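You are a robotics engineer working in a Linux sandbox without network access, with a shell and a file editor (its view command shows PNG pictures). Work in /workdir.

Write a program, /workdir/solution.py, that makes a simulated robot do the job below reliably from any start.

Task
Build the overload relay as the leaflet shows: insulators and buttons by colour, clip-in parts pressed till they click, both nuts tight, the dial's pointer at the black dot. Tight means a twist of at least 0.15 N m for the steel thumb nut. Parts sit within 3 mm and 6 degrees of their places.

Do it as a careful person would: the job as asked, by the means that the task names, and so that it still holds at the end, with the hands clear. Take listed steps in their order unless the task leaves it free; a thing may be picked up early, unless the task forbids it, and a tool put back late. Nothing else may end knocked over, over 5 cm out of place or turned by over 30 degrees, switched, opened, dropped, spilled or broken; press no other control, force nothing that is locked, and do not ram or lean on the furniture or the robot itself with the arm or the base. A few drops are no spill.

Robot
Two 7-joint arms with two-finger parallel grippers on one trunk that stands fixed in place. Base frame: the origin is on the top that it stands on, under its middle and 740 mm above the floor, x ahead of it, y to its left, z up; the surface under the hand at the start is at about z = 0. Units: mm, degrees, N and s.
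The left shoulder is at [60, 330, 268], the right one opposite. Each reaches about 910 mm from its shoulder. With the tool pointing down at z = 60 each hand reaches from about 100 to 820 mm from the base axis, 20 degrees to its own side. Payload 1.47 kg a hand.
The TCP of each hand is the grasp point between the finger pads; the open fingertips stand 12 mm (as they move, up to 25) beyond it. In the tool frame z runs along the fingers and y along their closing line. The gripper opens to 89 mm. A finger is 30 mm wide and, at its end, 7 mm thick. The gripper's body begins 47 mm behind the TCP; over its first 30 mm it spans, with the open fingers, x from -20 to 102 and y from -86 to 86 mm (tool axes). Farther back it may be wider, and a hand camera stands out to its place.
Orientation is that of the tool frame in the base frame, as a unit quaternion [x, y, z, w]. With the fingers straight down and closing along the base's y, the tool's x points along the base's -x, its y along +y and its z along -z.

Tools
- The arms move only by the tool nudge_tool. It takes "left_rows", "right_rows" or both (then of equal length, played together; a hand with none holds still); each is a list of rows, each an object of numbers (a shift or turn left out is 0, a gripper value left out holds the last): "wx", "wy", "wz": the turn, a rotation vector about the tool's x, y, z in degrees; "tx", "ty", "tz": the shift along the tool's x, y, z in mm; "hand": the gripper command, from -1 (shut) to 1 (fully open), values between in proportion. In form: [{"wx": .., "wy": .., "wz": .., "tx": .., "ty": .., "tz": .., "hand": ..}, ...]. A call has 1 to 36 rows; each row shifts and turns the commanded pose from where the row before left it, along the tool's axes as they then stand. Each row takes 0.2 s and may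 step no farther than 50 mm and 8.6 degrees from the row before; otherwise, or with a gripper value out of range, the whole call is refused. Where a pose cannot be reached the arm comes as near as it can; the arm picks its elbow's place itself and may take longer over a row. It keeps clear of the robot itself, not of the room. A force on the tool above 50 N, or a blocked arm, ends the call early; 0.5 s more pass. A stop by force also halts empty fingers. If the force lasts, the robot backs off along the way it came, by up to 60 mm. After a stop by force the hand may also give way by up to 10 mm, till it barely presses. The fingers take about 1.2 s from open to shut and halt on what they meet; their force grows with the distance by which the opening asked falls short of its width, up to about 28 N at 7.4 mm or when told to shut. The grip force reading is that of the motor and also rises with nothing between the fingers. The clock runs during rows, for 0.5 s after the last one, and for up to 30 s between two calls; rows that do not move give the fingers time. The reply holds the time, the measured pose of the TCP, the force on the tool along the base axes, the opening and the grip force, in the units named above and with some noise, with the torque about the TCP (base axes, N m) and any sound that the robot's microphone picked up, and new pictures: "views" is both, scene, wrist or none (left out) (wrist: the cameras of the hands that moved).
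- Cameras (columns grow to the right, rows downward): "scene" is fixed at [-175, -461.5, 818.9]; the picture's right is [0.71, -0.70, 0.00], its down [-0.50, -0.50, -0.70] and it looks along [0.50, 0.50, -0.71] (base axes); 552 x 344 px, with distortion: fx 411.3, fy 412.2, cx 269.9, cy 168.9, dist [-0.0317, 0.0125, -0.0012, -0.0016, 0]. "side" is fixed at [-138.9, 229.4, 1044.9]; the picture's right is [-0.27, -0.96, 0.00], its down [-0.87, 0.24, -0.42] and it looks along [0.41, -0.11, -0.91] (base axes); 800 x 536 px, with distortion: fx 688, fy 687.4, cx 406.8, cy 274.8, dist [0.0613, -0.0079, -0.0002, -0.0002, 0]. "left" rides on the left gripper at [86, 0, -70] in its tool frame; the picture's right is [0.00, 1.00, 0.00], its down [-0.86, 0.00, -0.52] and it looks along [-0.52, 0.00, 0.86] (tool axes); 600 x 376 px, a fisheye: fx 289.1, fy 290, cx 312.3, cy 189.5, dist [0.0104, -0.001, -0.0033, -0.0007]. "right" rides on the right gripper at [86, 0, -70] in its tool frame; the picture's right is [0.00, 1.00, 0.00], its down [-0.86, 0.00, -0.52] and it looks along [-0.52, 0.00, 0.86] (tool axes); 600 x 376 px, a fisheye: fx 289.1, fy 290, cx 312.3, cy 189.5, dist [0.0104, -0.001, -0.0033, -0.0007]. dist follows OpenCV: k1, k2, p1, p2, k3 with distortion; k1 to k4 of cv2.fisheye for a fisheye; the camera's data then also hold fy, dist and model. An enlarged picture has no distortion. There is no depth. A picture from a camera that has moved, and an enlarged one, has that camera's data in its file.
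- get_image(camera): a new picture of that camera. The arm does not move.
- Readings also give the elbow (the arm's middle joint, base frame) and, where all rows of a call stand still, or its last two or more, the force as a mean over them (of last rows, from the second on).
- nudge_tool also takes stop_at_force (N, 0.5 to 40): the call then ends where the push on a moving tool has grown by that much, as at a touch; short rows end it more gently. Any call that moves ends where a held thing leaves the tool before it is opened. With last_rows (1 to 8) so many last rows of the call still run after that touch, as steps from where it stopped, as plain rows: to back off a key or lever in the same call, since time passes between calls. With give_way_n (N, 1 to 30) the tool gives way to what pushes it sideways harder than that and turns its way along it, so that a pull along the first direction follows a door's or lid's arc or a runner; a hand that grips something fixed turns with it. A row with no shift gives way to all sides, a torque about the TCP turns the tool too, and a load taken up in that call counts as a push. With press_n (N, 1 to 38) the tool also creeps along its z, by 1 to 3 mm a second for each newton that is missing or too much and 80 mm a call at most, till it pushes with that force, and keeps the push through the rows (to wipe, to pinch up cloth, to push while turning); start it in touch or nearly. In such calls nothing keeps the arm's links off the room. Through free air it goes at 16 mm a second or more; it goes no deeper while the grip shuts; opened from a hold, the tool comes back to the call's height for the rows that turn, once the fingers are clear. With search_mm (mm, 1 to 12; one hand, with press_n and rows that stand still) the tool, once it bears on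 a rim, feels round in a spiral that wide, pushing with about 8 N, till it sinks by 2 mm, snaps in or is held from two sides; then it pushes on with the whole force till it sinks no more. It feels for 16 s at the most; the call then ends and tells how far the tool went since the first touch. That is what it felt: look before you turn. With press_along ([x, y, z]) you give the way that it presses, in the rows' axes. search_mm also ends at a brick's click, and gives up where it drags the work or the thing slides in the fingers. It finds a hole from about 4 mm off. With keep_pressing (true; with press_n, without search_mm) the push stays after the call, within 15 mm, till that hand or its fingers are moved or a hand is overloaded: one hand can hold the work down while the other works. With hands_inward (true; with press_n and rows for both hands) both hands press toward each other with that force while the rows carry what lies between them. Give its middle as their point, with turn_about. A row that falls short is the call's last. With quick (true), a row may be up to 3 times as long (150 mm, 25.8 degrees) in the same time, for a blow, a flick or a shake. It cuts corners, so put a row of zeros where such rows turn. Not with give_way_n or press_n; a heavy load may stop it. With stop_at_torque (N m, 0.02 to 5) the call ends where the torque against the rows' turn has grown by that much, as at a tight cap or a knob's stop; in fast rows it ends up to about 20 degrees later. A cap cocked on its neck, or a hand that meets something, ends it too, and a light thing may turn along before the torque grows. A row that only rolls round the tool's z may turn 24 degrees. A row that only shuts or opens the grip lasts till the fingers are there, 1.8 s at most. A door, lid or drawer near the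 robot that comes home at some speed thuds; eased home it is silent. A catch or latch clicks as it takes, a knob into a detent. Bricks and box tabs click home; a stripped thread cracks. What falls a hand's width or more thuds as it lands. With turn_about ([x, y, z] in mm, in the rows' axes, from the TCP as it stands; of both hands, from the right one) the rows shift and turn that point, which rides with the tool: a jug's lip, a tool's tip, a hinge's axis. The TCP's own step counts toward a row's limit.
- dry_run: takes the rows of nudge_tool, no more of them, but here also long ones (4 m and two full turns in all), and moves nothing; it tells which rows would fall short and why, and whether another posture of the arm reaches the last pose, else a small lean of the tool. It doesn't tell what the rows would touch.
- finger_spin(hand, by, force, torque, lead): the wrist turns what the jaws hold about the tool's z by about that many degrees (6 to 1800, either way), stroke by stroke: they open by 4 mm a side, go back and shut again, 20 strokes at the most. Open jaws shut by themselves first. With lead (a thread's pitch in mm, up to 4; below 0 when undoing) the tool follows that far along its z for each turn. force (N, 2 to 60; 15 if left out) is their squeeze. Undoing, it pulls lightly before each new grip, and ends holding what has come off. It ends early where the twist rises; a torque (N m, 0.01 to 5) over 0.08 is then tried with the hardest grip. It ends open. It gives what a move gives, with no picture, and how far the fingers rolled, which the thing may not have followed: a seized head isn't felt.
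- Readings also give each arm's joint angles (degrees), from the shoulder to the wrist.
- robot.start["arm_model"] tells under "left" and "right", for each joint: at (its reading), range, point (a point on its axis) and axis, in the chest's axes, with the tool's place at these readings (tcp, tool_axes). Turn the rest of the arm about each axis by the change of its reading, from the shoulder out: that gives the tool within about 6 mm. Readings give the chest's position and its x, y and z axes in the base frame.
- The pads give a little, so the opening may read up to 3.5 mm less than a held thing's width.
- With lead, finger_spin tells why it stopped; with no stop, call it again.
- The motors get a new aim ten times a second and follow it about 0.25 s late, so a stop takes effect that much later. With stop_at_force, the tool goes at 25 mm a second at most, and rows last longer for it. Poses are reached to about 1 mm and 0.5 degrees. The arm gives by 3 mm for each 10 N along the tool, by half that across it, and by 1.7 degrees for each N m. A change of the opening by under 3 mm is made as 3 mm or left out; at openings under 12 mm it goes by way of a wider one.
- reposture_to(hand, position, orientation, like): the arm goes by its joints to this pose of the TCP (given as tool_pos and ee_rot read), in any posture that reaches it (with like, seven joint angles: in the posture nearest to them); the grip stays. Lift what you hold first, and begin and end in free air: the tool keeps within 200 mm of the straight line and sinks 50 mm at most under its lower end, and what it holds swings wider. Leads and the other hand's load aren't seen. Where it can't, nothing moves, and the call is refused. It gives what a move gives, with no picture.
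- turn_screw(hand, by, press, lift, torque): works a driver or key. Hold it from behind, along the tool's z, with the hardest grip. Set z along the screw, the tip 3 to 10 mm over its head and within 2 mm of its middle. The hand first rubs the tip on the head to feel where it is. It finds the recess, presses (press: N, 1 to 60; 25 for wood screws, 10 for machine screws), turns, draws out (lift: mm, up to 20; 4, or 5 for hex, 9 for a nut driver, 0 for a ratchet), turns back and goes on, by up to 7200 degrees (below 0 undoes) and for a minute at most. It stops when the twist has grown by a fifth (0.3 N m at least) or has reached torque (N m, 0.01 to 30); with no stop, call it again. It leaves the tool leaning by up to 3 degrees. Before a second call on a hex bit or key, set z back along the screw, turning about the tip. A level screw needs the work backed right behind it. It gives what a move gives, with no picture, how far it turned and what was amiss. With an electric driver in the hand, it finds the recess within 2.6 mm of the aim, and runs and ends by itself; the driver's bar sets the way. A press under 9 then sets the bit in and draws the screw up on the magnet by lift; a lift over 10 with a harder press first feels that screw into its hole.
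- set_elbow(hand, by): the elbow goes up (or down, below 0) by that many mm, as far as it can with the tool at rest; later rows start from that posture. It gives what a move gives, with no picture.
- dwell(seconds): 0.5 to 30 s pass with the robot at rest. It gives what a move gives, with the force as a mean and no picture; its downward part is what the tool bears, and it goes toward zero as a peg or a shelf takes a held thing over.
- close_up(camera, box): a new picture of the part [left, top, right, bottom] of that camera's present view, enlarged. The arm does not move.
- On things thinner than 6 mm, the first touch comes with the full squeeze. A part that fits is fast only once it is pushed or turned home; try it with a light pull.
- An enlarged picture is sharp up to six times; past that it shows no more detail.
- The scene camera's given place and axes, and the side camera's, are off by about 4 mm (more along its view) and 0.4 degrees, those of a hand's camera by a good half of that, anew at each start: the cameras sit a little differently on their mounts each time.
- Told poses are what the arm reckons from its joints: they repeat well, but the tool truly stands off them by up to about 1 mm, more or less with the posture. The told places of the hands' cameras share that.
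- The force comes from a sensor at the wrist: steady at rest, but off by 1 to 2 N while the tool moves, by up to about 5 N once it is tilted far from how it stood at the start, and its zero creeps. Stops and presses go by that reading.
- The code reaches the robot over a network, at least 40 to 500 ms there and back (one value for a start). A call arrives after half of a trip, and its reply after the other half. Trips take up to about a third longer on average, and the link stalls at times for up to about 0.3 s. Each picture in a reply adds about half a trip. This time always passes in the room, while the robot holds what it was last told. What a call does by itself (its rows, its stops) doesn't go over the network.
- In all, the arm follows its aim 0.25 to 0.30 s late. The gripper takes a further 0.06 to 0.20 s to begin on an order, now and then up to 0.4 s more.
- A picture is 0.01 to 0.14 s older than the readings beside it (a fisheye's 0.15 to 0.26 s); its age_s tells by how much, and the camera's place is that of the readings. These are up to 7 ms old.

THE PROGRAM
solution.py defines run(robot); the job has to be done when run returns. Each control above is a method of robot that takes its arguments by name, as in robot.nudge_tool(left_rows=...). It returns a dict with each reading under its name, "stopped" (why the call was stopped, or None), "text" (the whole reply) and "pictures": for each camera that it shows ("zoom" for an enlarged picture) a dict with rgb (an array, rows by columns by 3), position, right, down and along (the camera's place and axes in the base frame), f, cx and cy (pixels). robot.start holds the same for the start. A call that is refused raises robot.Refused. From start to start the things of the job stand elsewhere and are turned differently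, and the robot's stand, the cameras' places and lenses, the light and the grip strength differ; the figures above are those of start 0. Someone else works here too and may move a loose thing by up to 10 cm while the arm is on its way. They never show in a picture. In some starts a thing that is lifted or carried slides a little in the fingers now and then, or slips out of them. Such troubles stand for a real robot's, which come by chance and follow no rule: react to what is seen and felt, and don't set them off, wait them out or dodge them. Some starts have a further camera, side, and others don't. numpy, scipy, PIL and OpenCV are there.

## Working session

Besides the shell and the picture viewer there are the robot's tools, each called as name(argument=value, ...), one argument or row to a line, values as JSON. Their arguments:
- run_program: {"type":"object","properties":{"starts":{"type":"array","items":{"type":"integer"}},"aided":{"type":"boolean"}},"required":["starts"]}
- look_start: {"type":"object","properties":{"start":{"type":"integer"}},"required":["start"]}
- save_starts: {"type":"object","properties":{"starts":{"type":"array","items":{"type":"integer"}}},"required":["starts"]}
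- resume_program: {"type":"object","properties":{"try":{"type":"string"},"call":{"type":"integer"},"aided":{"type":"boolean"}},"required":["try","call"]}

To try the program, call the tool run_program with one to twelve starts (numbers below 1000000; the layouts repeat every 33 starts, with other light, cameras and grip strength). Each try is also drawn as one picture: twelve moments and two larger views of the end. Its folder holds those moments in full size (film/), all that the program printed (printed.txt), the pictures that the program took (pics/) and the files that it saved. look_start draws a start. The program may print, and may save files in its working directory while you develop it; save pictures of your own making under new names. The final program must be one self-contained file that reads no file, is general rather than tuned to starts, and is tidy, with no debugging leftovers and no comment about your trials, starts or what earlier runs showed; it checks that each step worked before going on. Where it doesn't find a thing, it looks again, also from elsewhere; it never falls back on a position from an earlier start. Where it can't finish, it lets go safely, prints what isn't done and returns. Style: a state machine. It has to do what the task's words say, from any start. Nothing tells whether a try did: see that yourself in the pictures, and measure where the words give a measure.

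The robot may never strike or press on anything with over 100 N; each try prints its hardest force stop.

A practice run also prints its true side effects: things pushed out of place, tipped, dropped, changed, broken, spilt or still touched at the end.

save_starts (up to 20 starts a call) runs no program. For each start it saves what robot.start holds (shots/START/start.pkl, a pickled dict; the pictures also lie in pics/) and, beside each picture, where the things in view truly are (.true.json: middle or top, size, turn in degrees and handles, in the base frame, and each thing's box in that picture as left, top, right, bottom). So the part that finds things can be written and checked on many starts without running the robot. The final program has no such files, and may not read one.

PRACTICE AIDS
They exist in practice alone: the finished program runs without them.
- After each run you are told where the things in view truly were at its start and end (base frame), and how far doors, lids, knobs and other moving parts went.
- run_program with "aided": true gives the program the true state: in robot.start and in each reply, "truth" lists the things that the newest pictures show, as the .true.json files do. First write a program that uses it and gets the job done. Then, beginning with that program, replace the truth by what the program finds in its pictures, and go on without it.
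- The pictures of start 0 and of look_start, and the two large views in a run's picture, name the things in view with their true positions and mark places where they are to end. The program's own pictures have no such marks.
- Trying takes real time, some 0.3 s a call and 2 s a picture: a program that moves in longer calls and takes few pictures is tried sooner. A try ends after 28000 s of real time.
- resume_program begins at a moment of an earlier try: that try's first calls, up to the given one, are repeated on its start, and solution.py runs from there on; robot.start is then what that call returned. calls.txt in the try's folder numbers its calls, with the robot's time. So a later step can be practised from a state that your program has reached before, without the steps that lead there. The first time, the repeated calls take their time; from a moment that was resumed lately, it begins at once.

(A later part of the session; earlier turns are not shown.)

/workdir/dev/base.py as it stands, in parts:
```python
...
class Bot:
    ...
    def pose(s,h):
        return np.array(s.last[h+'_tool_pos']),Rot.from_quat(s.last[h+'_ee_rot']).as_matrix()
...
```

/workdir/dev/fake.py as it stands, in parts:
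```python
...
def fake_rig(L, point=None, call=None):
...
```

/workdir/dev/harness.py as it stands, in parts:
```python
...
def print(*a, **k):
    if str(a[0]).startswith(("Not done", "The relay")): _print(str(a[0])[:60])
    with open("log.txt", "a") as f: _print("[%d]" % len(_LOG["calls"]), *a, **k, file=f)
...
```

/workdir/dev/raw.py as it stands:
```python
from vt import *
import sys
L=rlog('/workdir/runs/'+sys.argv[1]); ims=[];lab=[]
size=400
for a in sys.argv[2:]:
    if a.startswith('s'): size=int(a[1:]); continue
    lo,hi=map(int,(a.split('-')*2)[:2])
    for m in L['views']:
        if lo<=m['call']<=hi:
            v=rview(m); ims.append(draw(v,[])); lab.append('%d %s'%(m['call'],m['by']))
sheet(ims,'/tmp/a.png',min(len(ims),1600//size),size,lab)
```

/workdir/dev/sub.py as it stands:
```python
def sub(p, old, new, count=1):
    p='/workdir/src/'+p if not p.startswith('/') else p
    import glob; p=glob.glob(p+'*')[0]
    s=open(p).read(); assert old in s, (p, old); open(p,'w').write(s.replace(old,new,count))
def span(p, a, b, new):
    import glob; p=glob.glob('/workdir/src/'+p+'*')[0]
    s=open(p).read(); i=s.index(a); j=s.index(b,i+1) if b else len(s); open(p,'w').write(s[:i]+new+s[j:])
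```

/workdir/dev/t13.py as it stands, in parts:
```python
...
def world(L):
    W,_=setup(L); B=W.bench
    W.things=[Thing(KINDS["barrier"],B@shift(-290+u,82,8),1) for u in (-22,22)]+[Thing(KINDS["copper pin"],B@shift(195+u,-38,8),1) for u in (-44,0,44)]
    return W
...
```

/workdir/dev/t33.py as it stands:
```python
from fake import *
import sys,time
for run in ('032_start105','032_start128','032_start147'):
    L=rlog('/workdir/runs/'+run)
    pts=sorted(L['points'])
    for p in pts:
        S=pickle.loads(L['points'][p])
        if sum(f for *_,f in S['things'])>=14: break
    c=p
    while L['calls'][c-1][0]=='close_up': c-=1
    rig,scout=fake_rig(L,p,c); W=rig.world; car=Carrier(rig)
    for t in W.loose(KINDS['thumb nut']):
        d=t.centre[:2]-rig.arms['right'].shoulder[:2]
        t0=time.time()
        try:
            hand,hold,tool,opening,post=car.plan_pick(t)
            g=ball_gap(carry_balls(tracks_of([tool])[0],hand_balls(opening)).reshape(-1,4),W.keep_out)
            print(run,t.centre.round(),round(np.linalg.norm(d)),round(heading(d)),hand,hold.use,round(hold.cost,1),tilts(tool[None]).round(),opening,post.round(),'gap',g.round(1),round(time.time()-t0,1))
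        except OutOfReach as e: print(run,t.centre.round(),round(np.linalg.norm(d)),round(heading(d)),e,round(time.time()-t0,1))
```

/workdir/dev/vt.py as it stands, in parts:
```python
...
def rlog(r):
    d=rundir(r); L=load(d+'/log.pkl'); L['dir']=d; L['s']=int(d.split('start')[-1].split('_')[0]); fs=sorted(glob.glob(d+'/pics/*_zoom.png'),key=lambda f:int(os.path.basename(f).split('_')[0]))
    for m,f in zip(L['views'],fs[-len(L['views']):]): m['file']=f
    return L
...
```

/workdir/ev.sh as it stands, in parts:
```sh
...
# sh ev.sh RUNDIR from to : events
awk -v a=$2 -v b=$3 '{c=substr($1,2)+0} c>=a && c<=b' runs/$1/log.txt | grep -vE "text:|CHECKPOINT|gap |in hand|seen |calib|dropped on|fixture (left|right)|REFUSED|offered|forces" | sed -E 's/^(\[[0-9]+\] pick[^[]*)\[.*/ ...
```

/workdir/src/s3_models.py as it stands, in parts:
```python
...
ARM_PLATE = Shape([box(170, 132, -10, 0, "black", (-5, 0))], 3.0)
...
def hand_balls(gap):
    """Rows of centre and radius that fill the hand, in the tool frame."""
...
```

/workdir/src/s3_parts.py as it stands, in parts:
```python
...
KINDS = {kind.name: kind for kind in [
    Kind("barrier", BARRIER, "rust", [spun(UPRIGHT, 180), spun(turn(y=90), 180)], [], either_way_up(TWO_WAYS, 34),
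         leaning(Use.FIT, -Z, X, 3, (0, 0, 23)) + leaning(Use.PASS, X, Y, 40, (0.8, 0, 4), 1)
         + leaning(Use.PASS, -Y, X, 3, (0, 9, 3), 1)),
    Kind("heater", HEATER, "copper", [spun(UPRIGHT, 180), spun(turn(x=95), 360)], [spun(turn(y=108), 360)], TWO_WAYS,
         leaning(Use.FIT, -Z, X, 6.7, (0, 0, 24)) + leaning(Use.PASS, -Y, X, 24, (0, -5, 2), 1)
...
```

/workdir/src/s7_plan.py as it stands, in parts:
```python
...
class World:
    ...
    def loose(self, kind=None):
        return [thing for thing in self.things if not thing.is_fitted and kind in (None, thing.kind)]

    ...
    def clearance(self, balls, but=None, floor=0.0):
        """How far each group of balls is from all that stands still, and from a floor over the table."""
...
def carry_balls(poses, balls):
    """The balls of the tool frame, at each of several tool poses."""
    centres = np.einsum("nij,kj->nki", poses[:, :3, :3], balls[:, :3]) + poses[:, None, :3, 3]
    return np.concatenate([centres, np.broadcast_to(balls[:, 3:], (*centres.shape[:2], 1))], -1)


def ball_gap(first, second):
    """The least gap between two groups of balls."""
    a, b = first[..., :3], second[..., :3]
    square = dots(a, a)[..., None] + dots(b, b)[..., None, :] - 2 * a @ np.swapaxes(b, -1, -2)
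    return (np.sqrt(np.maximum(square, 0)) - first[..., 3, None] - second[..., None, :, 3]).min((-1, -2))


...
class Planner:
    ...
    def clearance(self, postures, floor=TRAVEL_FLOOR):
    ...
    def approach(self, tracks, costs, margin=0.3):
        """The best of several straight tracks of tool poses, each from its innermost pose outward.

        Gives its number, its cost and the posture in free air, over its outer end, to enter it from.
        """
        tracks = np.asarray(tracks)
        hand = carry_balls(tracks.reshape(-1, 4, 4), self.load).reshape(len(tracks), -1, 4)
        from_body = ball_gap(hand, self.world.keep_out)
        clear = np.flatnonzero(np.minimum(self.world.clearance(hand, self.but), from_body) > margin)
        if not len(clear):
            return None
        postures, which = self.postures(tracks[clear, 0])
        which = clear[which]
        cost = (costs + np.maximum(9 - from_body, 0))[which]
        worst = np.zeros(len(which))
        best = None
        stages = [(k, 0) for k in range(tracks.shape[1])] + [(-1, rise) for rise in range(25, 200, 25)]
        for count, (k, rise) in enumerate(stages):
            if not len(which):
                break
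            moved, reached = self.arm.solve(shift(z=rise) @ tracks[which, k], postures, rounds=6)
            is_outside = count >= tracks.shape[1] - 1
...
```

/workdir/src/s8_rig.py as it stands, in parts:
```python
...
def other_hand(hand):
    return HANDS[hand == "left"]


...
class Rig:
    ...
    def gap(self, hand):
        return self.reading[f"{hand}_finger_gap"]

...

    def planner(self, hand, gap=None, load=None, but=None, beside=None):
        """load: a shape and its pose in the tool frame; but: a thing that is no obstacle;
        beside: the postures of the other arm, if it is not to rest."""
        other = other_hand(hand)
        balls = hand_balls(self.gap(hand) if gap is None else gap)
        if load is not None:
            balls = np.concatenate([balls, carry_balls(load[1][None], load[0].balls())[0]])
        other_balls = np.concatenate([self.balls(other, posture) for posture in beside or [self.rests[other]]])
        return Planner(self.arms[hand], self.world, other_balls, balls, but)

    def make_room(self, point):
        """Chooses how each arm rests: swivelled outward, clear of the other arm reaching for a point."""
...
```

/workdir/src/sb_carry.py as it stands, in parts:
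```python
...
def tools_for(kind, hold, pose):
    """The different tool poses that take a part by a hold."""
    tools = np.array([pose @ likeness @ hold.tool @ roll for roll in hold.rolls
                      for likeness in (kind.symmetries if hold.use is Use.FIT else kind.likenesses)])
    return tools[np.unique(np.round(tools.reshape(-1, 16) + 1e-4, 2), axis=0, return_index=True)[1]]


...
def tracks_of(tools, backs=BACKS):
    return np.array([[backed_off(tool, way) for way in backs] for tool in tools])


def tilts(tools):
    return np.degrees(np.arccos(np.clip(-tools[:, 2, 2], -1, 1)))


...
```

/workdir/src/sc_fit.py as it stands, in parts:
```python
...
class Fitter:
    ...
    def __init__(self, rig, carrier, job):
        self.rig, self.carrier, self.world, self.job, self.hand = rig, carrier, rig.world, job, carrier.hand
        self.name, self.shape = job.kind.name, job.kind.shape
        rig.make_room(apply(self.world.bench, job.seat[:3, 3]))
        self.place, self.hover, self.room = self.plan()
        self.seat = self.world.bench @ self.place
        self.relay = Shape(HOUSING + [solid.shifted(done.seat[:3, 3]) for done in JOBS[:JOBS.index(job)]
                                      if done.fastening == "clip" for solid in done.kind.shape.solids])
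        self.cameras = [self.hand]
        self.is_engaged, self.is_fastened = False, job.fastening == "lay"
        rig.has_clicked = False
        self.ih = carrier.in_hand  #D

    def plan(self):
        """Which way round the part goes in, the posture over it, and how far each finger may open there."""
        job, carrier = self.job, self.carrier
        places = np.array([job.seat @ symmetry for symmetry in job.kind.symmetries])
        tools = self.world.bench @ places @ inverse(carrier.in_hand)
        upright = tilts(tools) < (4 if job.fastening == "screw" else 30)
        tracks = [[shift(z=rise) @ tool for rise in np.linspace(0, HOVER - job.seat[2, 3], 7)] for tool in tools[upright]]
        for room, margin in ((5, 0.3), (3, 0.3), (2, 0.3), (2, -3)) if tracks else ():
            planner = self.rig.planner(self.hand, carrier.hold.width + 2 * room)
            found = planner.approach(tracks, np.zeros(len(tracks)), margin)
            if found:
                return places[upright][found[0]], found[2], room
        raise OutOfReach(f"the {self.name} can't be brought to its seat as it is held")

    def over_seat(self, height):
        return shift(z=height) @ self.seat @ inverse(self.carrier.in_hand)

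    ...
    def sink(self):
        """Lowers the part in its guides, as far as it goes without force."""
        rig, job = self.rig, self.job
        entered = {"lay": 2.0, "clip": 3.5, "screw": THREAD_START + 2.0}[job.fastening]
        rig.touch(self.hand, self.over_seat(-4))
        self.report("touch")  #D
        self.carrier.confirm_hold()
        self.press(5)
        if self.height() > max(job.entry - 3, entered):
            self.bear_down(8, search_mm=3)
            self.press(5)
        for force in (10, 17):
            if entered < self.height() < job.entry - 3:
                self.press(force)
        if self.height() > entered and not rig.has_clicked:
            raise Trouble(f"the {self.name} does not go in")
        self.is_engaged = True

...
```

```bash
cd /workdir && cat > evv.sh <<'EOF'
#!/bin/sh
# sh evv.sh RUNDIR from to : events, verbose
awk -v a=$2 -v b=$3 '{c=substr($1,2)+0} c>=a && c<=b' runs/$1/log.txt | grep -v "text: None\|REFUSED" | sed -E 's/ +/ /g; s/stopped in row ([0-9]+).*/stop\1/; s/-0\. /0 /g' | cut -c1-130
EOF
sh evv.sh 041_start160 1128 1194; sh evv.sh 041_start160 1236 1265; echo; sh evv.sh 041_start168 645 681
```

```text
[1129] seen 0.91 [0.91 0.98 1. ] [0.29 0.97]
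[1131] gap 14.7 14.8
[1134] in hand 1 1 [0.9] [-1.1 0.18 0.94] [0 -0.4 0.3]
[1137] in hand 1 36 [0.82] [0.33 0.04 0.15] [0 0. -0.]
[1143] fixture right 0.97 [ 0.23 0.41 -0.3 ] 0.84 [-0.18 -0.49 0.01] [-0.02 -0.05 -0.17]
[1144] fixture left 0.97 [ 1.29 -0.07 -1.2 ] 0.86 [-0.09 -0.99 0.03] [-0.03 -0.05 -0.18]
[1146] in hand 2 36 [0.86, 0.63] [0.06 0.28 0.03] [0 -0.2 0. ]
[1147] corrected [ 0.3 0.1 11.4] [-0.3 0.1 -0.2] [ 0. 0. -1.] -0.01 gap 14.3 
[1148] touch [ 0.1 -0.2 9.7] [-0.4 0.1 -0.2] [-1. -1. -0.] -0.0 gap 14.3 stop3
[1149] press 5 give [-0.1 -0.6 6.7] [ 0.2 -0.1 -0.1] [0 0. 5.] 0.029 gap 14.3 
[1150] press 5 give [-0.1 -0.6 6.6] [ 0.2 -0.1 -0.1] [-1. 0 6.] 0.039 gap 14.3 
[1151] press 8 sear [ 1.4 -0.9 6.2] [0.6 0.7 0.7] [-6. 2. -0.] 0.065 gap 14.3 stop8
[1152] press 5 give [ 1.1 -1. 6.1] [0.8 0.4 0.5] [-1. -1. 5.] 0.008 gap 14.3 
[1152] INSERT: the blue button does not go in
[1160] in hand 1 1 [0.84] [-0.54 -0.22 0.34] [ 0. 0.5 0 ]
[1165] fixture right 0.96 [0.02 0.17 0.08] 0.75 [0.7 0.25 0.01] [-0.01 -0.04 -0.31]
[1166] fixture left 0.97 [ 0.93 -0.14 -1.16] 0.86 [ 0.85 -0.26 0.03] [-0.01 -0.06 -0.18]
[1168] in hand 2 1 [0.87, 0.73] [ 0.36 -0.08 -0.49] [0 -0.1 0 ]
[1169] corrected [ 0.5 -0.4 11.7] [ 0.1 -0.1 0 ] [0 0. -1.] -0.01 gap 14.3 
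[1170] touch [0 -0.4 9.7] [ 0. -0.1 0 ] [-1. -1. -1.] 0.01 gap 14.3 stop4
[1171] press 5 give [-0.3 -0.4 6.1] [-0.1 -0.1 0.1] [-1. 0 7.] 0.06 gap 14.3 
[1172] press 5 give [-0.3 -0.3 6.1] [-0.2 0 0.1] [-1. 0 5.] 0.05 gap 14.3 
[1173] press 8 sear [-0.5 -0.9 5.3] [1. 0.3 0.6] [0 2. -0.] 0.0 gap 14.3 stop8
[1174] press 5 give [-0.4 -0.7 5. ] [1.3 0.4 0.6] [-2. 0. 5.] 0.05 gap 14.3 
[1175] press 10 give [-0.6 -0.4 3.9] [1.6 0.2 0.6] [-1. -1. 9.] 0.069 gap 14.3 
[1176] press 17 give [-0.6 -0.3 3.7] [2.2 0.3 0.6] [-2. 1. 16.] 0.094 gap 14.3 
[1176] INSERT: the blue button does not go in
[1185] in hand 1 1 [0.84] [-0.53 0.16 0.24] [0. 0.3 0. ]
[1190] fixture right 0.98 [ 0.1 0.09 -0.27] 0.43 [ 0.66 -0.22 0.03] [-0.04 -0.03 -0.01]
[1191] fixture left 0.95 [ 0.92 -0.23 -1.23] 0.52 [ 0.35 -0.23 0 ] [-0.02 -0.06 -0.08]
[1193] in hand 2 1 [0.88, 0.56] [ 0.76 -0.14 0.07] [0 -0.1 0 ]
[1194] INSERT: the right hand met something on its way
[1194] text: stop3
[1236] in hand 1 36 [0.8] [-0.18 -0.28 -0.06] [0 -0.4 0 ]
[1241] fixture right 0.96 [ 0.03 0.25 -0.06] 0.54 [ 0.5 -0.15 0.02] [-0.05 -0.04 0.02]
[1242] fixture left 0.96 [ 1.06 -0.12 -1.14] 0.46 [ 0.26 -0.16 0 ] [-0.03 -0.06 -0.02]
[1244] in hand 2 1 [0.88, 0.75] [ 0.74 -0.09 -0.48] [0 0.1 0. ]
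[1245] corrected [ 0.3 0.9 14.6] [0.3 0.1 0.1] [-2. 0 4.] 0.03 gap 14.7 
[1246] touch [ 0.3 0.1 14. ] [-0.1 0.2 0 ] [0 0. -1.] 0.0 gap 14.7 stop3
[1247] press 5 give [0.1 0.5 9.9] [0.3 0.1 0.1] [-1. -1. 5.] 0.03 gap 14.7 
[1248] press 5 give [0.1 0.5 9.8] [0.3 0.1 0.1] [-2. 0 5.] 0.03 gap 14.7 
[1249] press 8 sear [-0.5 -0.6 4.3] [ 0.6 -0.5 0.1] [0. 1. 0.] 0.02 gap 14.7 stop8
[1250] press 5 give [-0.4 -0.5 4.1] [ 0.9 -0.5 0.2] [-2. 0. 5.] 0.039 gap 14.7 
[1251] press 10 give [-0.5 -0.6 1.9] [ 1. -0.7 0.2] [0 -1. 7.] 0.069 gap 14.7 
[1252] press 10 give [-0.5 -0.6 1.5] [ 0.8 -0.7 0.1] [-1. -2. 11.] 0.059 gap 14.7 
[1253] press 10 give [-0.5 -0.5 1.5] [ 0.8 -0.7 0.1] [-2. -2. 11.] 0.06 gap 14.7 
[1254] press 17 give [-0.7 -0.1 0.5] [ 1.6 -0.8 0.4] [-2. -2. 18.] 0.175 gap 14.7 snap
[1259] fixture right 0.97 [ 0.04 -0.02 0.12] 0.67 [ 0.62 -0.54 0.01] [0 -0.03 -0.15]
[1260] fixture left 0.96 [ 1.07 -0.12 -1.13] 0.87 [ 0.79 -1.06 0.04] [-0.02 -0.04 -0.21]
[1262] seated 1 0.9 [-0.02 -0.2 0.03] [-0.3 0.2 -0.6]
[1262] CHECKPOINT 18
[1262] pick dial right FIT 22.9 0.0 36.9 [ -7. -24. 0. 166. 0. 38. -36.]

[650] in hand 1 36 [0.81] [ 0.2 -0.7 -0.02] [0. 0. 0.]
[653] fixture left 0.84 [-0.64 0.46 -1.45] 0.73 [-0.07 0.03 -0.02] [0.07 0.03 0.04]
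[654] in hand 1 36 [0.77] [ 0.2 0.1 -0.33] [ 0. -0.1 0 ]
[655] corrected [-0.3 -0.4 37.7] [-0.3 0.1 -0.1] [ 0. 0 1.] 0.005 gap 12.4 
[656] touch [-0.3 -0.6 33.8] [-0.3 0.1 -0.1] [ 0. 0 1.] -0.002 gap 12.4 stop3
[657] press 5 give [0 -0.4 25.5] [-0.3 0.1 -0.1] [ 0. 0 1.] -0.003 gap 12.4 
[658] press 5 give [ 0. -0.7 16.7] [-0.3 0.1 -0.1] [0. 0. 1.] 0.002 gap 12.4 
[659] press 5 give [ 0. -0.5 8.9] [-0.3 0.1 -0.1] [ 0. 0 1.] 0.003 gap 12.4 
[660] press 5 give [-0.4 -0.8 2.8] [-0.3 0.1 -0.1] [0. 0. 4.] 0.0 gap 12.4 
[661] press 10 give [-0.5 -0.8 2.8] [-0.2 0.4 -0.1] [ 1. 2. 10.] -0.006 gap 12.4 
[662] press 17 give [-0.6 -0.8 2.7] [0 0.6 0 ] [ 0. 2. 17.] -0.011 gap 12.4 
[662] INSERT: the red insulator does not go in
[669] in hand 1 36 [0.8] [ 0.36 -0.05 -1.48] [0 -2. -0.]
[672] fixture left 0.82 [-0.83 0.45 -1.55] 0.71 [-0.1 0.01 -0.01] [ 0.21 -0.05 -0.01]
[673] in hand 1 36 [0.77] [-0.35 -0.04 1.09] [0. 0.3 0. ]
[674] corrected [-0.4 -0.2 37.1] [-0.2 -0.1 0 ] [ 0. 0 1.] 0.01 gap 12.4 
[675] touch [0 -0.5 35. ] [-0.2 -0.2 0. ] [ 0. 0 1.] -0.011 gap 12.4 stop3
[676] press 5 give [ 0.1 -0.7 27. ] [-0.3 -0.2 0 ] [ 0. 0 1.] 0.007 gap 12.4 
[677] press 5 give [ 0.3 -0.8 19.8] [-0.4 -0.1 0. ] [2. 1. 1.] 0.001 gap 12.4 
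[678] press 5 give [ 0.2 -0.7 12.4] [-0.3 -0.2 0 ] [1. 0. 1.] 0.01 gap 12.4 
[679] press 5 give [ 0.4 -0.9 5. ] [-0.3 -0.2 0 ] [0. 0. 1.] 0.016 gap 12.4 
[680] press 10 give [-0.3 -0.4 3.4] [-0.2 0.2 0.1] [ 1. 1. 10.] 0.009 gap 12.4 
[681] press 17 give [-0.5 -0.3 3.3] [0.3 0.4 0. ] [0 1. 16.] -0.009 gap 12.4 
[681] INSERT: the red insulator does not go in
```

```bash
cd /workdir && cat > dev/sinks.py <<'EOF'
import re,glob,sys,collections,numpy as np
names=['barrier']*2+['heater']*3+['bar','block']+['pin']*3+['ins']*3+['cover']+['nut']*2+['button']*2+['dial']
S=collections.defaultdict(list)
for r in sys.argv[2:]:
  for f in sorted(glob.glob(f'/workdir/runs/{r}_*/log.txt')):
    j=0; cur=None
    for l in open(f):
        if 'CHECKPOINT' in l: j=int(l.split()[-1])
        m=re.match(r'\[(\d+)\]\s+(corrected|touch|press \d+ \w+) \[(.*?)\]',l)
        if m:
            z=float(m[3].split()[2])
            if m[2]=='corrected': cur=[f.split('/')[3][4:].replace('start','')+':']; S[names[j]].append(cur)
            elif cur is not None: cur.append(('t' if m[2]=='touch' else ('S' if 'sear' in m[2] else m[2].split()[1])+'>')+'%.1f'%z+('!' if 'snap' in l else ''))
for n in sys.argv[1].split(','):
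    print('==',n,len(S[n]))
    for c in S[n]:
        if n in('button','dial') or any(x[0]=='S' for x in c): print(' '.join(c))
EOF
python dev/sinks.py barrier,heater,bar,block,pin,ins,cover,nut 032 041; python dev/sinks.py button,dial 041
```

```text
== barrier 48
== heater 72
== bar 24
== block 24
== pin 72
== ins 75
== cover 38
100: t13.0 5>12.8 S>0.6 5>0.3
112: t13.8 5>13.6 S>8.9 5>8.3 10>7.7 17>7.7
127: t13.1 5>12.2 S>6.0 5>6.0 10>6.0 17>6.3
143: t13.1 5>12.7 S>0.5 5>0.5
147: t12.8 5>12.5 S>0.4 5>0.3
150: t13.7 5>13.3 S>0.9 5>0.7
168: t13.3 5>13.1 S>0.8 5>0.3
171: t13.0 5>12.7 S>0.4 5>0.4
== nut 41
128: t10.6 5>10.6 S>5.0 5>5.0
150: t9.8 5>9.8 S>5.5 5>5.5
136: t11.3 5>11.0 S>6.8 5>6.8
== button 21
104: t7.3 5>1.6 5>1.6 10>1.6 17>1.4 22>0.2!
104: t1.5 5>1.4 10>1.3 17>0.4!
132: t1.5 5>1.5 10>1.4 17>1.2 22>0.1!
132: t1.4 5>1.3 10>1.1 17>0.2!
136: t1.2 5>1.1 10>1.0 17>0.8 22>-0.2!
140: t7.4 5>0.9 5>1.0 10>0.8 17>0.7 22>-0.6!
140: t4.8 5>0.6 5>0.6 10>0.6 17>0.5 22>0.4 17>9.9 24>9.7 31>8.9!
155: t1.7 5>1.6 10>1.5 17>1.3 22>0.2!
155: t1.2 5>1.1 10>1.1 17>0.0!
160: t1.7 5>1.6 10>1.5 17>0.6!
160: t9.7 5>6.7 5>6.6 S>6.2 5>6.1
160: t9.7 5>6.1 5>6.1 S>5.3 5>5.0 10>3.9 17>3.7
160: t14.0 5>9.9 5>9.8 S>4.3 5>4.1 10>1.9 10>1.5 10>1.5 17>0.5!
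161: t1.7 5>1.5 10>1.5 17>1.3 22>0.3!
161: t6.0 5>1.0 5>1.0 10>0.9 17>0.8 22>0.6 17>8.9 24>7.9!
162: t1.1 5>1.0 10>0.9 17>-0.2!
162: t7.0 5>6.5 S>1.6 5>1.6 10>1.5 17>1.4 22>1.2 17>11.4 24>11.1 31>10.2!
168: t1.7 5>1.6 10>1.5 17>1.4 22>0.2!
168: t1.8 5>1.7 10>1.6 17>1.5 22>1.4 17>9.1 24>8.0!
180: t1.7 5>1.6 10>1.6 17>1.4 22>0.7 17>11.5 24>11.3 31>10.2!
180: t6.2 5>4.4 10>1.0 10>1.0 10>1.0 17>0.8 22>-0.2!
== dial 9
104: t1.1 5>1.0 10>0.9 17>0.8 22>-0.0 17>10.1 24>10.1 31>9.2!
132: t2.3 5>2.3 10>2.1 17>2.0 22>1.8 17>13.3 24>12.6!
140: t1.2 5>1.1 10>1.0 17>0.9 22>0.8 17>11.1!
155: t2.0 5>1.8 10>1.6 17>0.7!
160: t1.1 5>1.0 10>0.9 17>-0.1!
161: t1.1 5>1.0 10>0.9 17>0.2!
162: t0.8 5>0.7 10>0.6 17>0.5 22>0.3 17>8.9 24>8.9 31>7.8!
168: t1.3 5>1.2 10>1.1 17>-0.0!
180: t1.1 5>0.9 10>0.8 17>-0.3!
```

```bash
cd /workdir/dev && python raw.py 041_start160 s400 1143 1144 1145 1146 1190 1191 1261 1262
```

```text
(no output)
```

View /tmp/a.png

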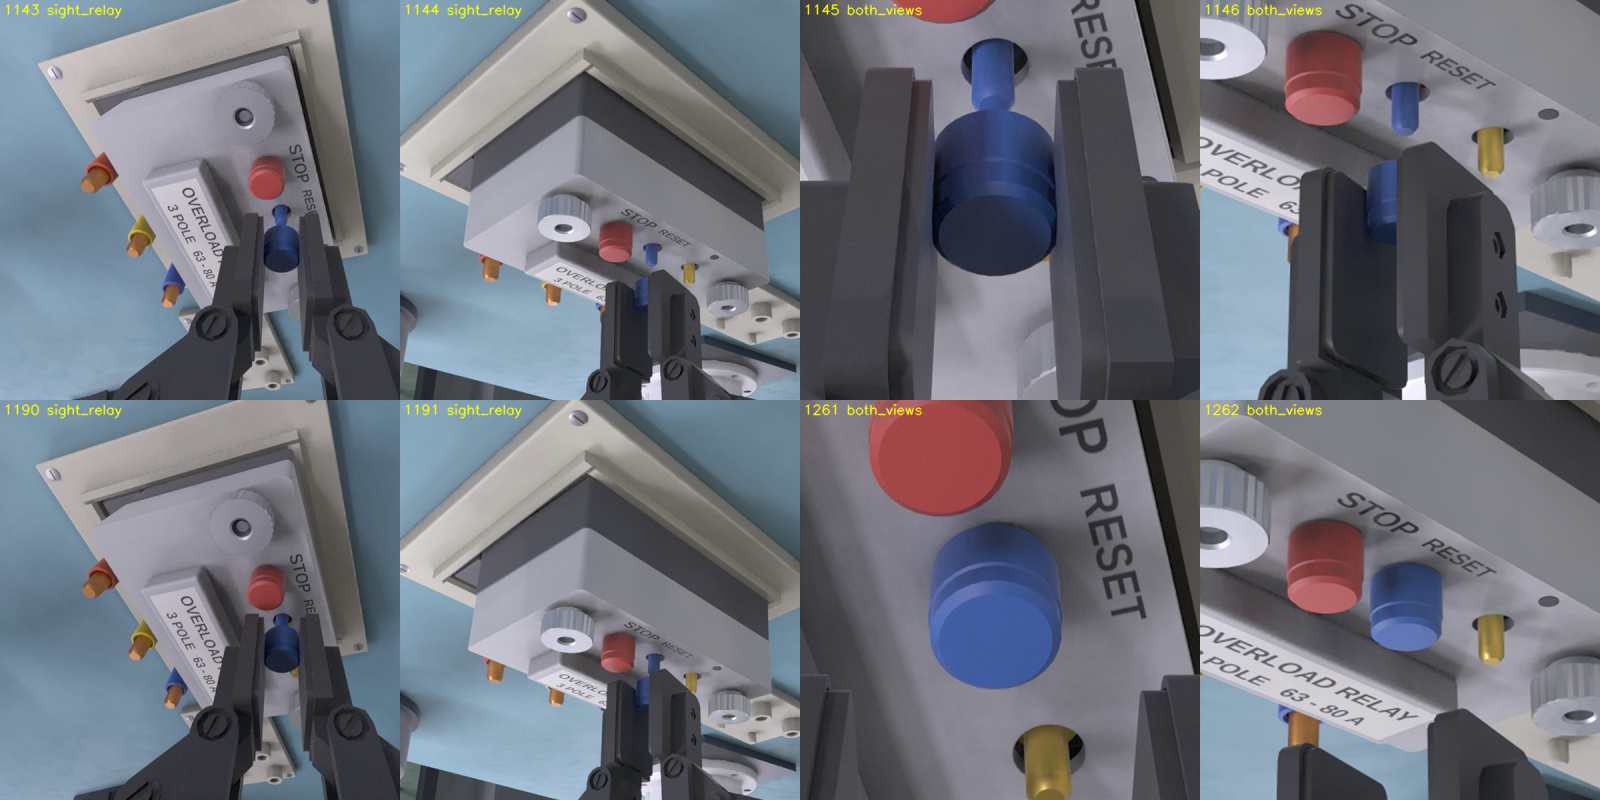

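```bash
cd /workdir && grep -n "\.planner(" src/*.py | cut -c1-190 && PYTHONPATH=dev python - <<'EOF'
from sub import *
sub('s8','''    def planner(self, hand, gap=None, load=None, but=None, beside=None):
        """load: a shape and its pose in the tool frame; but: a thing that is no obstacle;
        beside: the postures of the other arm, if it is not to rest."""
        other = other_hand(hand)
        balls = hand_balls(self.gap(hand) if gap is None else gap)
''','''    def planner(self, hand, *gaps, load=None, but=None, beside=None):
        """gaps: the openings that need room; load: a shape and its pose in the tool frame;
        but: a thing that is no obstacle; beside: the postures of the other arm, if it is not to rest."""
        other = other_hand(hand)
        balls = np.unique(np.concatenate([hand_balls(gap) for gap in gaps or [self.gap(hand)]]), axis=0)
''')
sub('sc','self.rig.planner(self.hand, carrier.hold.width + 2 * room)','self.rig.planner(self.hand, carrier.hold.width, carrier.hold.width + 2 * room)')
sub('sc','''{"lay": 2.0, "clip": 3.5,''','''{"lay": max(job.entry / 7, 2), "clip": 4.5,''')
sub('s7','''        from_body = ball_gap(hand, self.world.keep_out)
        clear = np.flatnonzero(np.minimum(self.world.clearance(hand, self.but), from_body) > margin)
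''','''        from_things, from_body = self.world.clearance(hand, self.but), ball_gap(hand, self.world.keep_out)
        clear = np.flatnonzero(np.minimum(from_things, from_body) > margin)
''')
sub('s7','(costs + np.maximum(9 - from_body, 0))[which]','(costs + np.maximum(2.5 - from_things, 0) / 2 + np.maximum(9 - from_body, 0))[which]')
sub('sc','''        self.ih = carrier.in_hand  #D

    def plan(''','''        self.ih = carrier.in_hand  #D
        print("  room", self.room, [round(float(self.world.clearance(carry_balls(self.over_seat(0)[None], hand_balls(carrier.hold.width + g)))[0]), 1) for g in (0, 2 * self.room)])  #D

    def plan(''')
EOF
cd dev; sed -i "s/for run in (.*):/for run in sys.argv[1:]:/" t33.py; python t33.py 041_start171 032_start105; python - <<'EOF'
from fake import *
L=rlog('/workdir/runs/041_start171'); rig,scout=fake_rig(L,969,965); W=rig.world
t=W.loose(KINDS['thumb nut'])[0]; print(t.centre,W.bench[2,3]); rig.make_room(t.centre)
for hold in t.kind.holds:
    T=tools_for(t.kind,hold,t.pose); T=T[tilts(T)<50]
    if not len(T): continue
    for op in (35.3,28.3,25.3):
        hand=carry_balls(tracks_of(T).reshape(-1,4,4),hand_balls(op)).reshape(len(T),-1,4)
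        a=W.clearance(hand,t); b=ball_gap(hand,W.keep_out); k=np.argmax(np.minimum(a,1)*3+b)
        if b[k]>-2: print(hold.use,hold.cost,op,tilts(T)[k].round(),a[k].round(1),b[k].round(1))
EOF
```

```text
src/s8_rig.py:155:        return self.planner(hand, load=self.loads[hand], beside=[self.posture(other_hand(hand))])
src/sa_scout.py:50:        planners = {hand: self.rig.planner(hand) for hand in hands}
src/sb_carry.py:56:                found = self.rig.planner(hand, opening, but=thing).approach(tracks_of(tools), costs)
src/sb_carry.py:100:        planner = rig.planner(self.hand, min(self.hold.width + 10, WIDEST))
src/sb_carry.py:144:        planner = self.rig.planner(giver, load=self.rig.loads[giver])
src/sb_carry.py:149:                    taking = self.rig.planner(taker, hold.width + 12, beside=[giving[2]]).approach(tracks_of([tool @ grasp]), [0])
src/sc_fit.py:34:            planner = self.rig.planner(self.hand, carrier.hold.width + 2 * room)
src/sc_fit.py:80:        planner = rig.planner(watcher, WIDEST, beside=list(postures))
src/sc_fit.py:182:        planner = rig.planner(self.hand, 12, beside=[rig.posture(other_hand(self.hand))])
041_start171 [  52. -255.    0.] 76 96 no hand can take the thumb nut 3.3
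041_start171 [ 351. -341.    0.] 291 -2 right Use.FIT 0.0 [0.] 35.3 [ -2. -21.  -0. 163.  -0.  38.  -2.] gap 152.2 0.3
032_start105 [ 351. -341.    1.] 291 -2 right Use.FIT 0.0 [1.] 35.3 [ -2. -22.  -0. 163.  -1.  38.  12.] gap 151.2 0.3
032_start105 [  53. -255.    1.] 76 96 left Use.MOVE 13.0 [33.] 35.3 [  98.   17.  -15.  138.  -41.  -10. -141.] gap 6.3 3.5
[  52.35310862 -254.62914429    0.04571583] -6.044144204240074
Use.MOVE 11.0 35.3 27.0 -0.0 7.7
Use.MOVE 11.0 28.3 27.0 -0.9 7.7
Use.MOVE 11.0 25.3 27.0 -1.1 7.7
Use.MOVE 11.0 35.3 27.0 -0.0 7.7
Use.MOVE 11.0 28.3 27.0 -0.9 7.7
Use.MOVE 11.0 25.3 27.0 -1.1 7.7
Use.MOVE 12.0 35.3 36.0 -0.6 1.3
Use.MOVE 12.0 28.3 36.0 -1.0 1.4
Use.MOVE 12.0 25.3 36.0 -1.0 1.4
Use.MOVE 12.0 35.3 36.0 -0.6 1.3
Use.MOVE 12.0 28.3 36.0 -1.0 1.4
Use.MOVE 12.0 25.3 36.0 -1.0 1.4
Use.MOVE 13.0 35.3 33.0 -0.2 6.8
Use.MOVE 13.0 28.3 33.0 -1.0 6.9
Use.MOVE 13.0 25.3 33.0 -1.3 6.9
Use.MOVE 13.0 35.3 33.0 -0.2 6.8
Use.MOVE 13.0 28.3 33.0 -1.0 6.9
Use.MOVE 13.0 25.3 33.0 -1.3 6.9
```

```bash
cd /workdir && grep -n "ARM_PLATE\|robot_plates\|plates()" src/*.py | cut -c1-200; cat src/s9_sight.py
```

```text
src/s3_models.py:38:ARM_PLATE = Shape([box(170, 132, -10, 0, "black", (-5, 0))], 3.0)
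src/s7_plan.py:23:        self.robot_plates = [(ARM_PLATE, foot) for foot in feet]
src/s7_plan.py:29:        return self.stands + self.robot_plates
src/s7_plan.py:32:        return self.plates() + self.robot_posts + self.leaflet
src/s9_sight.py:116:        plates = [shape.solids[0] for shape, _ in self.world.plates()]
# ---------------------------------------------------------------------------------------
# Finding loose parts: edges that nothing known explains are matched with the parts' outlines
# ---------------------------------------------------------------------------------------

COARSE = 4
BEARINGS = 12
FAIR_MERIT, GOOD_MERIT = 0.5, 0.7


def tints(rgb, white):
    """For each colour name: which pixels could be of it."""
    red, green, blue = np.moveaxis(np.log((rgb + 4.0) / white), -1, 0)
    warm, cold = red - green, blue - green
    plain = (np.abs(warm) < 0.16) & (np.abs(cold + 0.04) < 0.18)
    golden = (cold < -0.35) & (warm < 0.4)
    return {"red": (warm > 0.5) & (warm + cold > 0.3), "rust": warm > 0.4,
            "copper": (warm > 0.12) & (cold < -0.12), "blue": (cold > 0.3) & (warm < -0.2),
            "yellow": golden, "brass": golden, "white": plain, "grey": plain}


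def disc(radius):
    return cv2.getStructuringElement(cv2.MORPH_ELLIPSE, (2 * int(np.ceil(radius)) + 1,) * 2)


def edges_of(image, least):
    """The pixels on edges, and twice the angle of the edges' normals."""
    across, down = (cv2.Sobel(image, cv2.CV_32F, *order, scale=125) for order in ((1, 0), (0, 1)))
    least = max(least, 3.0 * float(np.median(np.hypot(across, down)[::4, ::4].max(2))))
    edges = cv2.Canny(across.astype(np.int16), down.astype(np.int16), least, 2 * least, L2gradient=True) > 0
    return edges, np.arctan2(2 * dots(across, down), dots(across, across) - dots(down, down))


def best_of(guesses, count):
    return sorted(guesses, key=lambda guess: -guess[0])[:count]


def stride_for(shape):
    return 0.7 + shape.reach / 40


def in_front(view, bodies, point, radius):
    """Those bodies that may hide something within a radius of a point."""
    ray = point - view.eye
    offsets = np.array([apply(pose, shape.centre) for shape, pose in bodies]) - view.eye
    aside = np.linalg.norm(offsets - np.clip(offsets @ ray / (ray @ ray), 0, 1)[:, None] * ray, axis=1)
    return [body for body, distance in zip(bodies, aside) if distance < body[0].reach + radius]


def in_sight(view, bodies):
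    """Those bodies that may show in a picture."""
    corners = view.rays(np.array([(0, 0), (1, 0), (1, 1), (0, 1)]) * view.size)
    inward = unit(np.cross(corners, np.roll(corners, -1, 0)))
    return [(shape, pose) for shape, pose in bodies
            if np.all(inward @ (apply(pose, shape.centre) - view.eye) > -shape.reach)]


def colour_fit(view, shape, pose, blockers):
    """How well a picture has a shape's colours where they belong, and the share of it that is in sight."""
    corners = view.project(apply(pose, shape.corners))
    pixels = np.stack(np.meshgrid(*np.linspace(corners.min(0), corners.max(0), 56).T), -1).reshape(-1, 2)
    points = view.eye + unit(view.rays(pixels)) * np.linalg.norm(apply(pose, shape.centre) - view.eye)
    hit = shape.first_hit(apply(inverse(pose), view.eye), apply(inverse(pose), points))
    seen = (hit >= 0) & view.inside(pixels)
    seen[seen] = ~view.hidden(points[seen], blockers)
    if seen.sum() < 20:
        return 0.0, 0.0
    names = np.array([s.colour for s in shape.solids])[hit[seen]]
    columns, rows = np.round(pixels[seen]).astype(int).T
    rgb = view.tone[rows, columns] ** 2 - 12
    dark = rgb.max(1) < 0.65 * np.percentile(rgb.max(1), 70)
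    fitting = dict(tints(rgb, view.white), hole=0.2 + 0.8 * dark)
    if abs(pose[2, 2]) > 0.7:  # On its rim, a part mirrors the table, and its pointer may stand anywhere.
        fitting.update(bright=fitting["grey"], black=dark)
    shares = [fits[names == name].mean() for name, fits in fitting.items() if np.sum(names == name) > 8]
    return np.prod(shares) ** (1 / max(len(shares), 1)), seen.sum() / np.sum(hit >= 0)


def merit_of(share_of_edges, colour, in_view):
    return share_of_edges * min(colour / 0.65, 1) * min(in_view / 0.7, 1)


class Patch:
    """A group of edges that nothing known explains."""

    def __init__(self, search, mask):
        pixels = np.argwhere(mask & search.unexplained)[:, ::-1]
        self.mask, self.middle, self.half = mask, (pixels.min(0) + pixels.max(0)) / 2, np.ptp(pixels, axis=0) / 2
        self.extent = 2 * np.linalg.norm(self.half) / search.scale
        self.spot = search.view.on_level(self.middle, search.height)
        self.is_line = min(cv2.minAreaRect(pixels.astype(np.float32))[1]) < 2 * search.scale


class Search:
    """The search of one picture for loose parts."""

    def __init__(self, view, world):
        self.view, self.world, self.height = view, world, world.bench[2, 3] + 10
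        self.scale = view.scale_at(view.on_level(view.size / 2, self.height))
        smooth = cv2.GaussianBlur(view.tone, (0, 0), 0.7)
        edges, bearing = edges_of(smooth, 70)
        self.nearness = np.array([
            cv2.distanceTransform(np.uint8(~(edges & (np.cos(bearing - 2 * np.pi * k / BEARINGS) > 0.72))), cv2.DIST_L2, 3)
            for k in range(BEARINGS)])
        self.tints = tints(smooth ** 2 - 12, view.white)
        without_shadows = smooth - 0.8 * smooth.mean(2, keepdims=True)
        self.unexplained = edges_of(without_shadows, 70)[0] & self.bare()

    def bare(self):
        """The pixels that should show the bare table, or the bare top of a plate."""
        view, bench = self.view, self.world.bench
        pixels = np.stack(np.meshgrid(*[np.arange(COARSE // 2, n, COARSE) for n in view.size]), -1)
        rays = view.rays(pixels.reshape(-1, 2))
        depth = (bench[2, 3] - view.eye[2]) / np.minimum(rays[:, 2], -1e-3)
        spots = apply(inverse(bench), view.eye + rays * depth[:, None])[:, :2]
        ground = np.all((spots > TABLE_LOW) & (spots < TABLE_HIGH), 1).astype(int)
        plates = [shape.solids[0] for shape, _ in self.world.plates()]
        for shape, pose in in_sight(view, self.world.bodies() + view.hands):
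            eye, local = apply(inverse(pose), view.eye), rays @ pose[:3, :3]
            for solid in shape.solids:
                entry = solid.entry(eye, local, -shape.leeway)
                nearer = entry < depth
                depth[nearer] = entry[nearer]
                on_top = eye[2] + local[nearer, 2] * entry[nearer] > solid.centre[2] + solid.half[2] - 0.1
                ground[nearer] = 2 * on_top * (solid in plates)
        ground[behind_balls(view.eye, view.eye + rays * depth[:, None], view.arm_balls)] = 0
        ground = ground.reshape(pixels.shape[:2])
        bare = sum(cv2.erode(np.uint8(ground == k), disc(2.5 * self.scale / COARSE)) for k in (1, 2))
        return cv2.resize(bare, tuple(view.size), interpolation=cv2.INTER_NEAREST) > 0

    def patches(self):
        """Gives patch after patch, the largest first, leaving out what is found meanwhile."""
        known = list(self.world.things)
        while self.unexplained.any():
            _, labels = cv2.connectedComponents(cv2.dilate(np.uint8(self.unexplained), disc(3 * self.scale)))
            sizes = np.bincount(labels[self.unexplained])
            if sizes.max() < 14 * self.scale:
                return
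            patch = Patch(self, labels == sizes.argmax())
            if not patch.is_line:
                yield patch
            covered = np.zeros(labels.shape, np.uint8)
            for thing in self.world.things:
                if thing not in known:
                    known.append(thing)
                    pixels = self.view.project(apply(thing.pose, thing.shape.point))
                    cv2.fillConvexPoly(covered, cv2.convexHull(np.int32(pixels)), 1)
            covered = cv2.dilate(covered, disc(3 * self.scale)) > 0
            explained = np.sum(covered & patch.mask & self.unexplained) > 5 * self.scale
            self.unexplained &= ~covered if explained else ~(covered | patch.mask)

    def kinds_like(self, patch):
        return [kind for kind in KINDS.values()
                if patch.extent > 0.55 * kind.shape.reach and np.sum(self.tints[kind.tint] & patch.mask) > 8 * self.scale ** 2]

    def explain(self, patch, lost):
        """The part that accounts best for a patch, if any does; lost: the kinds of which one may have fallen."""
        guesses = []
        for kind, level in itertools.product(self.kinds_like(patch), self.world.levels(patch.spot, patch.extent / 2 + 8)):
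            for attitudes in kind.attitudes if kind in lost else kind.laid:
                tried = [self.slide(kind.shape, attitude, level, patch) for attitude in attitudes]
                guesses += [(*guess, kind) for guess in best_of(tried, 2)]
        things = [examine(self.view, self.world, kind, pose) for score, pose, kind in best_of(guesses, 10) if score > 0.55]
        return max(filter(self.is_credible, things), key=self.weight, default=None)

    def weight(self, thing):
        return (thing.merit - 0.3) * thing.shape.reach ** 0.3 + 0.3 * (self.world.shortfall(thing.kind) > 0)

    def is_credible(self, thing):
        return thing.merit > FAIR_MERIT and abs(self.world.hovering(thing.shape, thing.pose)) < 3 and self.world.is_vacant(thing.centre)

    def meets(self, pixels, normals, moves, stride):
        """How well an outline meets the edges after each of several moves across the picture."""
        moved = np.round(pixels).astype(np.int32)[:, None] + np.round(moves).astype(np.int32)
        columns, rows = np.clip(moved, 0, self.view.size - 1).T
        bearings = np.round(np.arctan2(normals[:, 1], normals[:, 0]) * BEARINGS / np.pi).astype(int) % BEARINGS
        return np.maximum(1 - self.nearness[bearings, rows, columns] / (2.2 * stride), 0).mean(1)

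    def slide(self, shape, attitude, level, patch):
        """How well a shape's outline meets the edges of a patch at best, and where."""
        view, stride = self.view, self.scale * stride_for(shape)
        pose = shift(z=level - shape.lowest(attitude)) @ attitude
        centre = apply(pose, shape.centre)
        pose = shift(*(view.on_level(patch.middle, centre[2]) - centre)) @ pose
        _, _, pixels, normals = view.edges(shape, pose, most=150)
        room = np.abs(patch.half - np.ptp(pixels, axis=0) / 2) + (0.3 * min(shape.reach, 40) + 2) * self.scale
        moves = np.stack(np.meshgrid(*[np.arange(-r, r + 1, stride) for r in room]), -1).reshape(-1, 2)
        moves += patch.middle - (pixels.min(0) + pixels.max(0)) / 2
        scores = self.meets(pixels, normals, moves, stride)
        move = view.on_level(patch.middle + moves[scores.argmax()], centre[2]) - view.on_level(patch.middle, centre[2])
        return (scores.max() - 0.2) * shape.reach ** 0.25, shift(*move) @ pose


def examine(view, world, kind, pose, but=None):
    """A part at rest near a pose, fitted to a picture, with a merit that tells how well it fits."""
    shape = kind.shape
    blockers = in_front(view, world.bodies(but), apply(pose, shape.centre), shape.reach + 5)
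    fitted, share = fit_pose([view], shape, pose, level_spread(pose, 3, 0.4, 0.7, 8), (2.5, 1.5, 0.9, 0.6), blockers)
    colour, in_view = colour_fit(view, shape, fitted, blockers)
    examine.debug = share, colour, in_view  #D
    return Thing(kind, fitted, merit_of(share, colour, in_view))


def share_in_view(view, world, thing):
    return colour_fit(view, thing.shape, thing.pose, in_front(view, world.bodies(thing), thing.centre, thing.shape.reach))[1]


def recognise(view, world, thing):
    """A known part as a new picture shows it: at its place or, failing that, close by."""
    sightings = []
    for offset in itertools.product((0, -4, 4), repeat=2):
        sightings.append(examine(view, world, thing.kind, shift(*offset) @ thing.pose, thing))
        if sightings[0].merit > 0.8:
            break
    return max(sightings, key=lambda seen: seen.merit - apart(seen.pose, thing.pose)[0] / 100)


class Study:
    """The search of pictures from several sides for a part that may lie any way up, or lean on something."""

    def __init__(self, views, world, kind, place):
        self.views, self.world, self.kind, self.shape, self.place = views, world, kind, kind.shape, place
        self.searches = [Search(view, world) for view in views]
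        self.blockers = [body for body in world.bodies() if any(in_sight(view, [body]) for view in views)]
        stride, room = stride_for(kind.shape), 0.6 * kind.shape.reach + 10
        self.offsets = np.mgrid[-room:room:stride, -room:room:stride, -16:22:stride].reshape(3, -1).T
        self.strides = [stride * view.scale_at(place) for view in views]
        self.moves = [np.unique(np.round((view.project(place + self.offsets) - view.project(place)) / stride) * stride,
                                axis=0, return_inverse=True) for view, stride in zip(views, self.strides)]

    def rate(self, attitude):
        """How well the part's outlines meet the edges in an attitude at best, and where."""
        pose = shift(*self.place - apply(attitude, self.shape.centre)) @ attitude
        scores = sum(search.meets(*search.view.edges(self.shape, pose, most=150)[2:], moves, stride)[which.ravel()]
                     for search, (moves, which), stride in zip(self.searches, self.moves, self.strides))
        scores *= self.shape.lowest(pose) + self.offsets[:, 2] > self.world.bench[2, 3] - 3
        return scores.max(), shift(*self.offsets[scores.argmax()]) @ pose

    def climb(self, guess):
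        for angle in (24, 16, 12, 8, 6):
            guess, = best_of([guess] + [self.rate(turn(*side * angle * axis) @ guess[1]) for axis in (X, Y, Z) for side in SIDES], 1)
        return guess[1]

    def fit(self, pose):
        """The part fitted to all the pictures, whose cameras are each given a little play."""
        shape, views = self.shape, [copy.copy(view) for view in self.views]
        for reaches in ((2.5, 1.8), (1.3, 0.9), (0.7, 0.5)):
            pose, share = fit_pose(views, shape, pose, np.diag([2, 2, 2, 6, 6, 6]), reaches, self.blockers)
            for view in views:
                alone, _ = fit_pose([view], shape, pose, 0.7 * np.eye(6)[:, :3], reaches, self.blockers)
                view.camera = pose @ inverse(alone) @ view.camera
        colours, in_view = np.array([colour_fit(view, shape, pose, self.blockers) for view in views]).T
        sunk = max(-self.world.hovering(shape, pose) - 1.2, 0)
        return Thing(self.kind, pose, merit_of(share, np.average(colours, weights=in_view + 1e-3), in_view.max()) - min(sunk / 10, 0.15))

    def result(self):
        guesses = [guess for group in self.kind.attitudes for guess in best_of(map(self.rate, group), 2)]
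        thing = max((self.fit(self.climb(guess)) for guess in guesses), key=lambda thing: thing.merit)
        level = self.kind.levelled(thing.pose)
        hovering = self.world.hovering(self.shape, level)
        print("  studied", thing.name, thing.centre.round(1), thing.pose[2, :3].round(2), round(thing.merit, 2), round(apart(level, thing.pose)[1], 1), round(hovering, 1))  #D
        if apart(level, thing.pose)[1] < 5 and abs(hovering) < 2.5:
            thing.pose = shift(z=-hovering) @ level
        return thing
```

```bash
cd /workdir && PYTHONPATH=dev python - <<'EOF'
from sub import *
print(open('src/s3_models.py').read().count('"black", (-5, 0))], 3.0)'))
EOF
cd dev; python - <<'EOF'
from fake import *
print(ARM_PLATE.leeway)
L=rlog('/workdir/runs/041_start171'); rig,scout=fake_rig(L,969,965); W=rig.world
t=W.loose(KINDS['thumb nut'])[0]
hold=[h for h in t.kind.holds if h.cost==11][0]
T=tools_for(t.kind,hold,t.pose)
hand=carry_balls(T,hand_balls(35.3)); b=ball_gap(hand,W.keep_out); k=b.argmax(); B=hand[k]
c=W.clearance(B[:,None],t); i=np.argsort(c)[:6]; print(np.c_[B[i],c[i]].round(1), W.bench[2,3], t.pose[2,3], t.pose[2,:3])
EOF
```

```text
1
0.0
[[  73.2 -264.3   11.5    3.    -0. ]
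 [  72.8 -241.2   -0.3    3.     2.8]
 [  31.5 -241.6   -0.1    3.     3. ]
 [  73.2 -262.    16.     3.     3.5]
 [  73.1 -260.5    9.6    3.     3.7]
 [  31.9 -264.8   11.7    3.     4. ]] -6.044144204240074 -5.974207799456853 [-0.00496085 -0.00087362  0.99998731]
```

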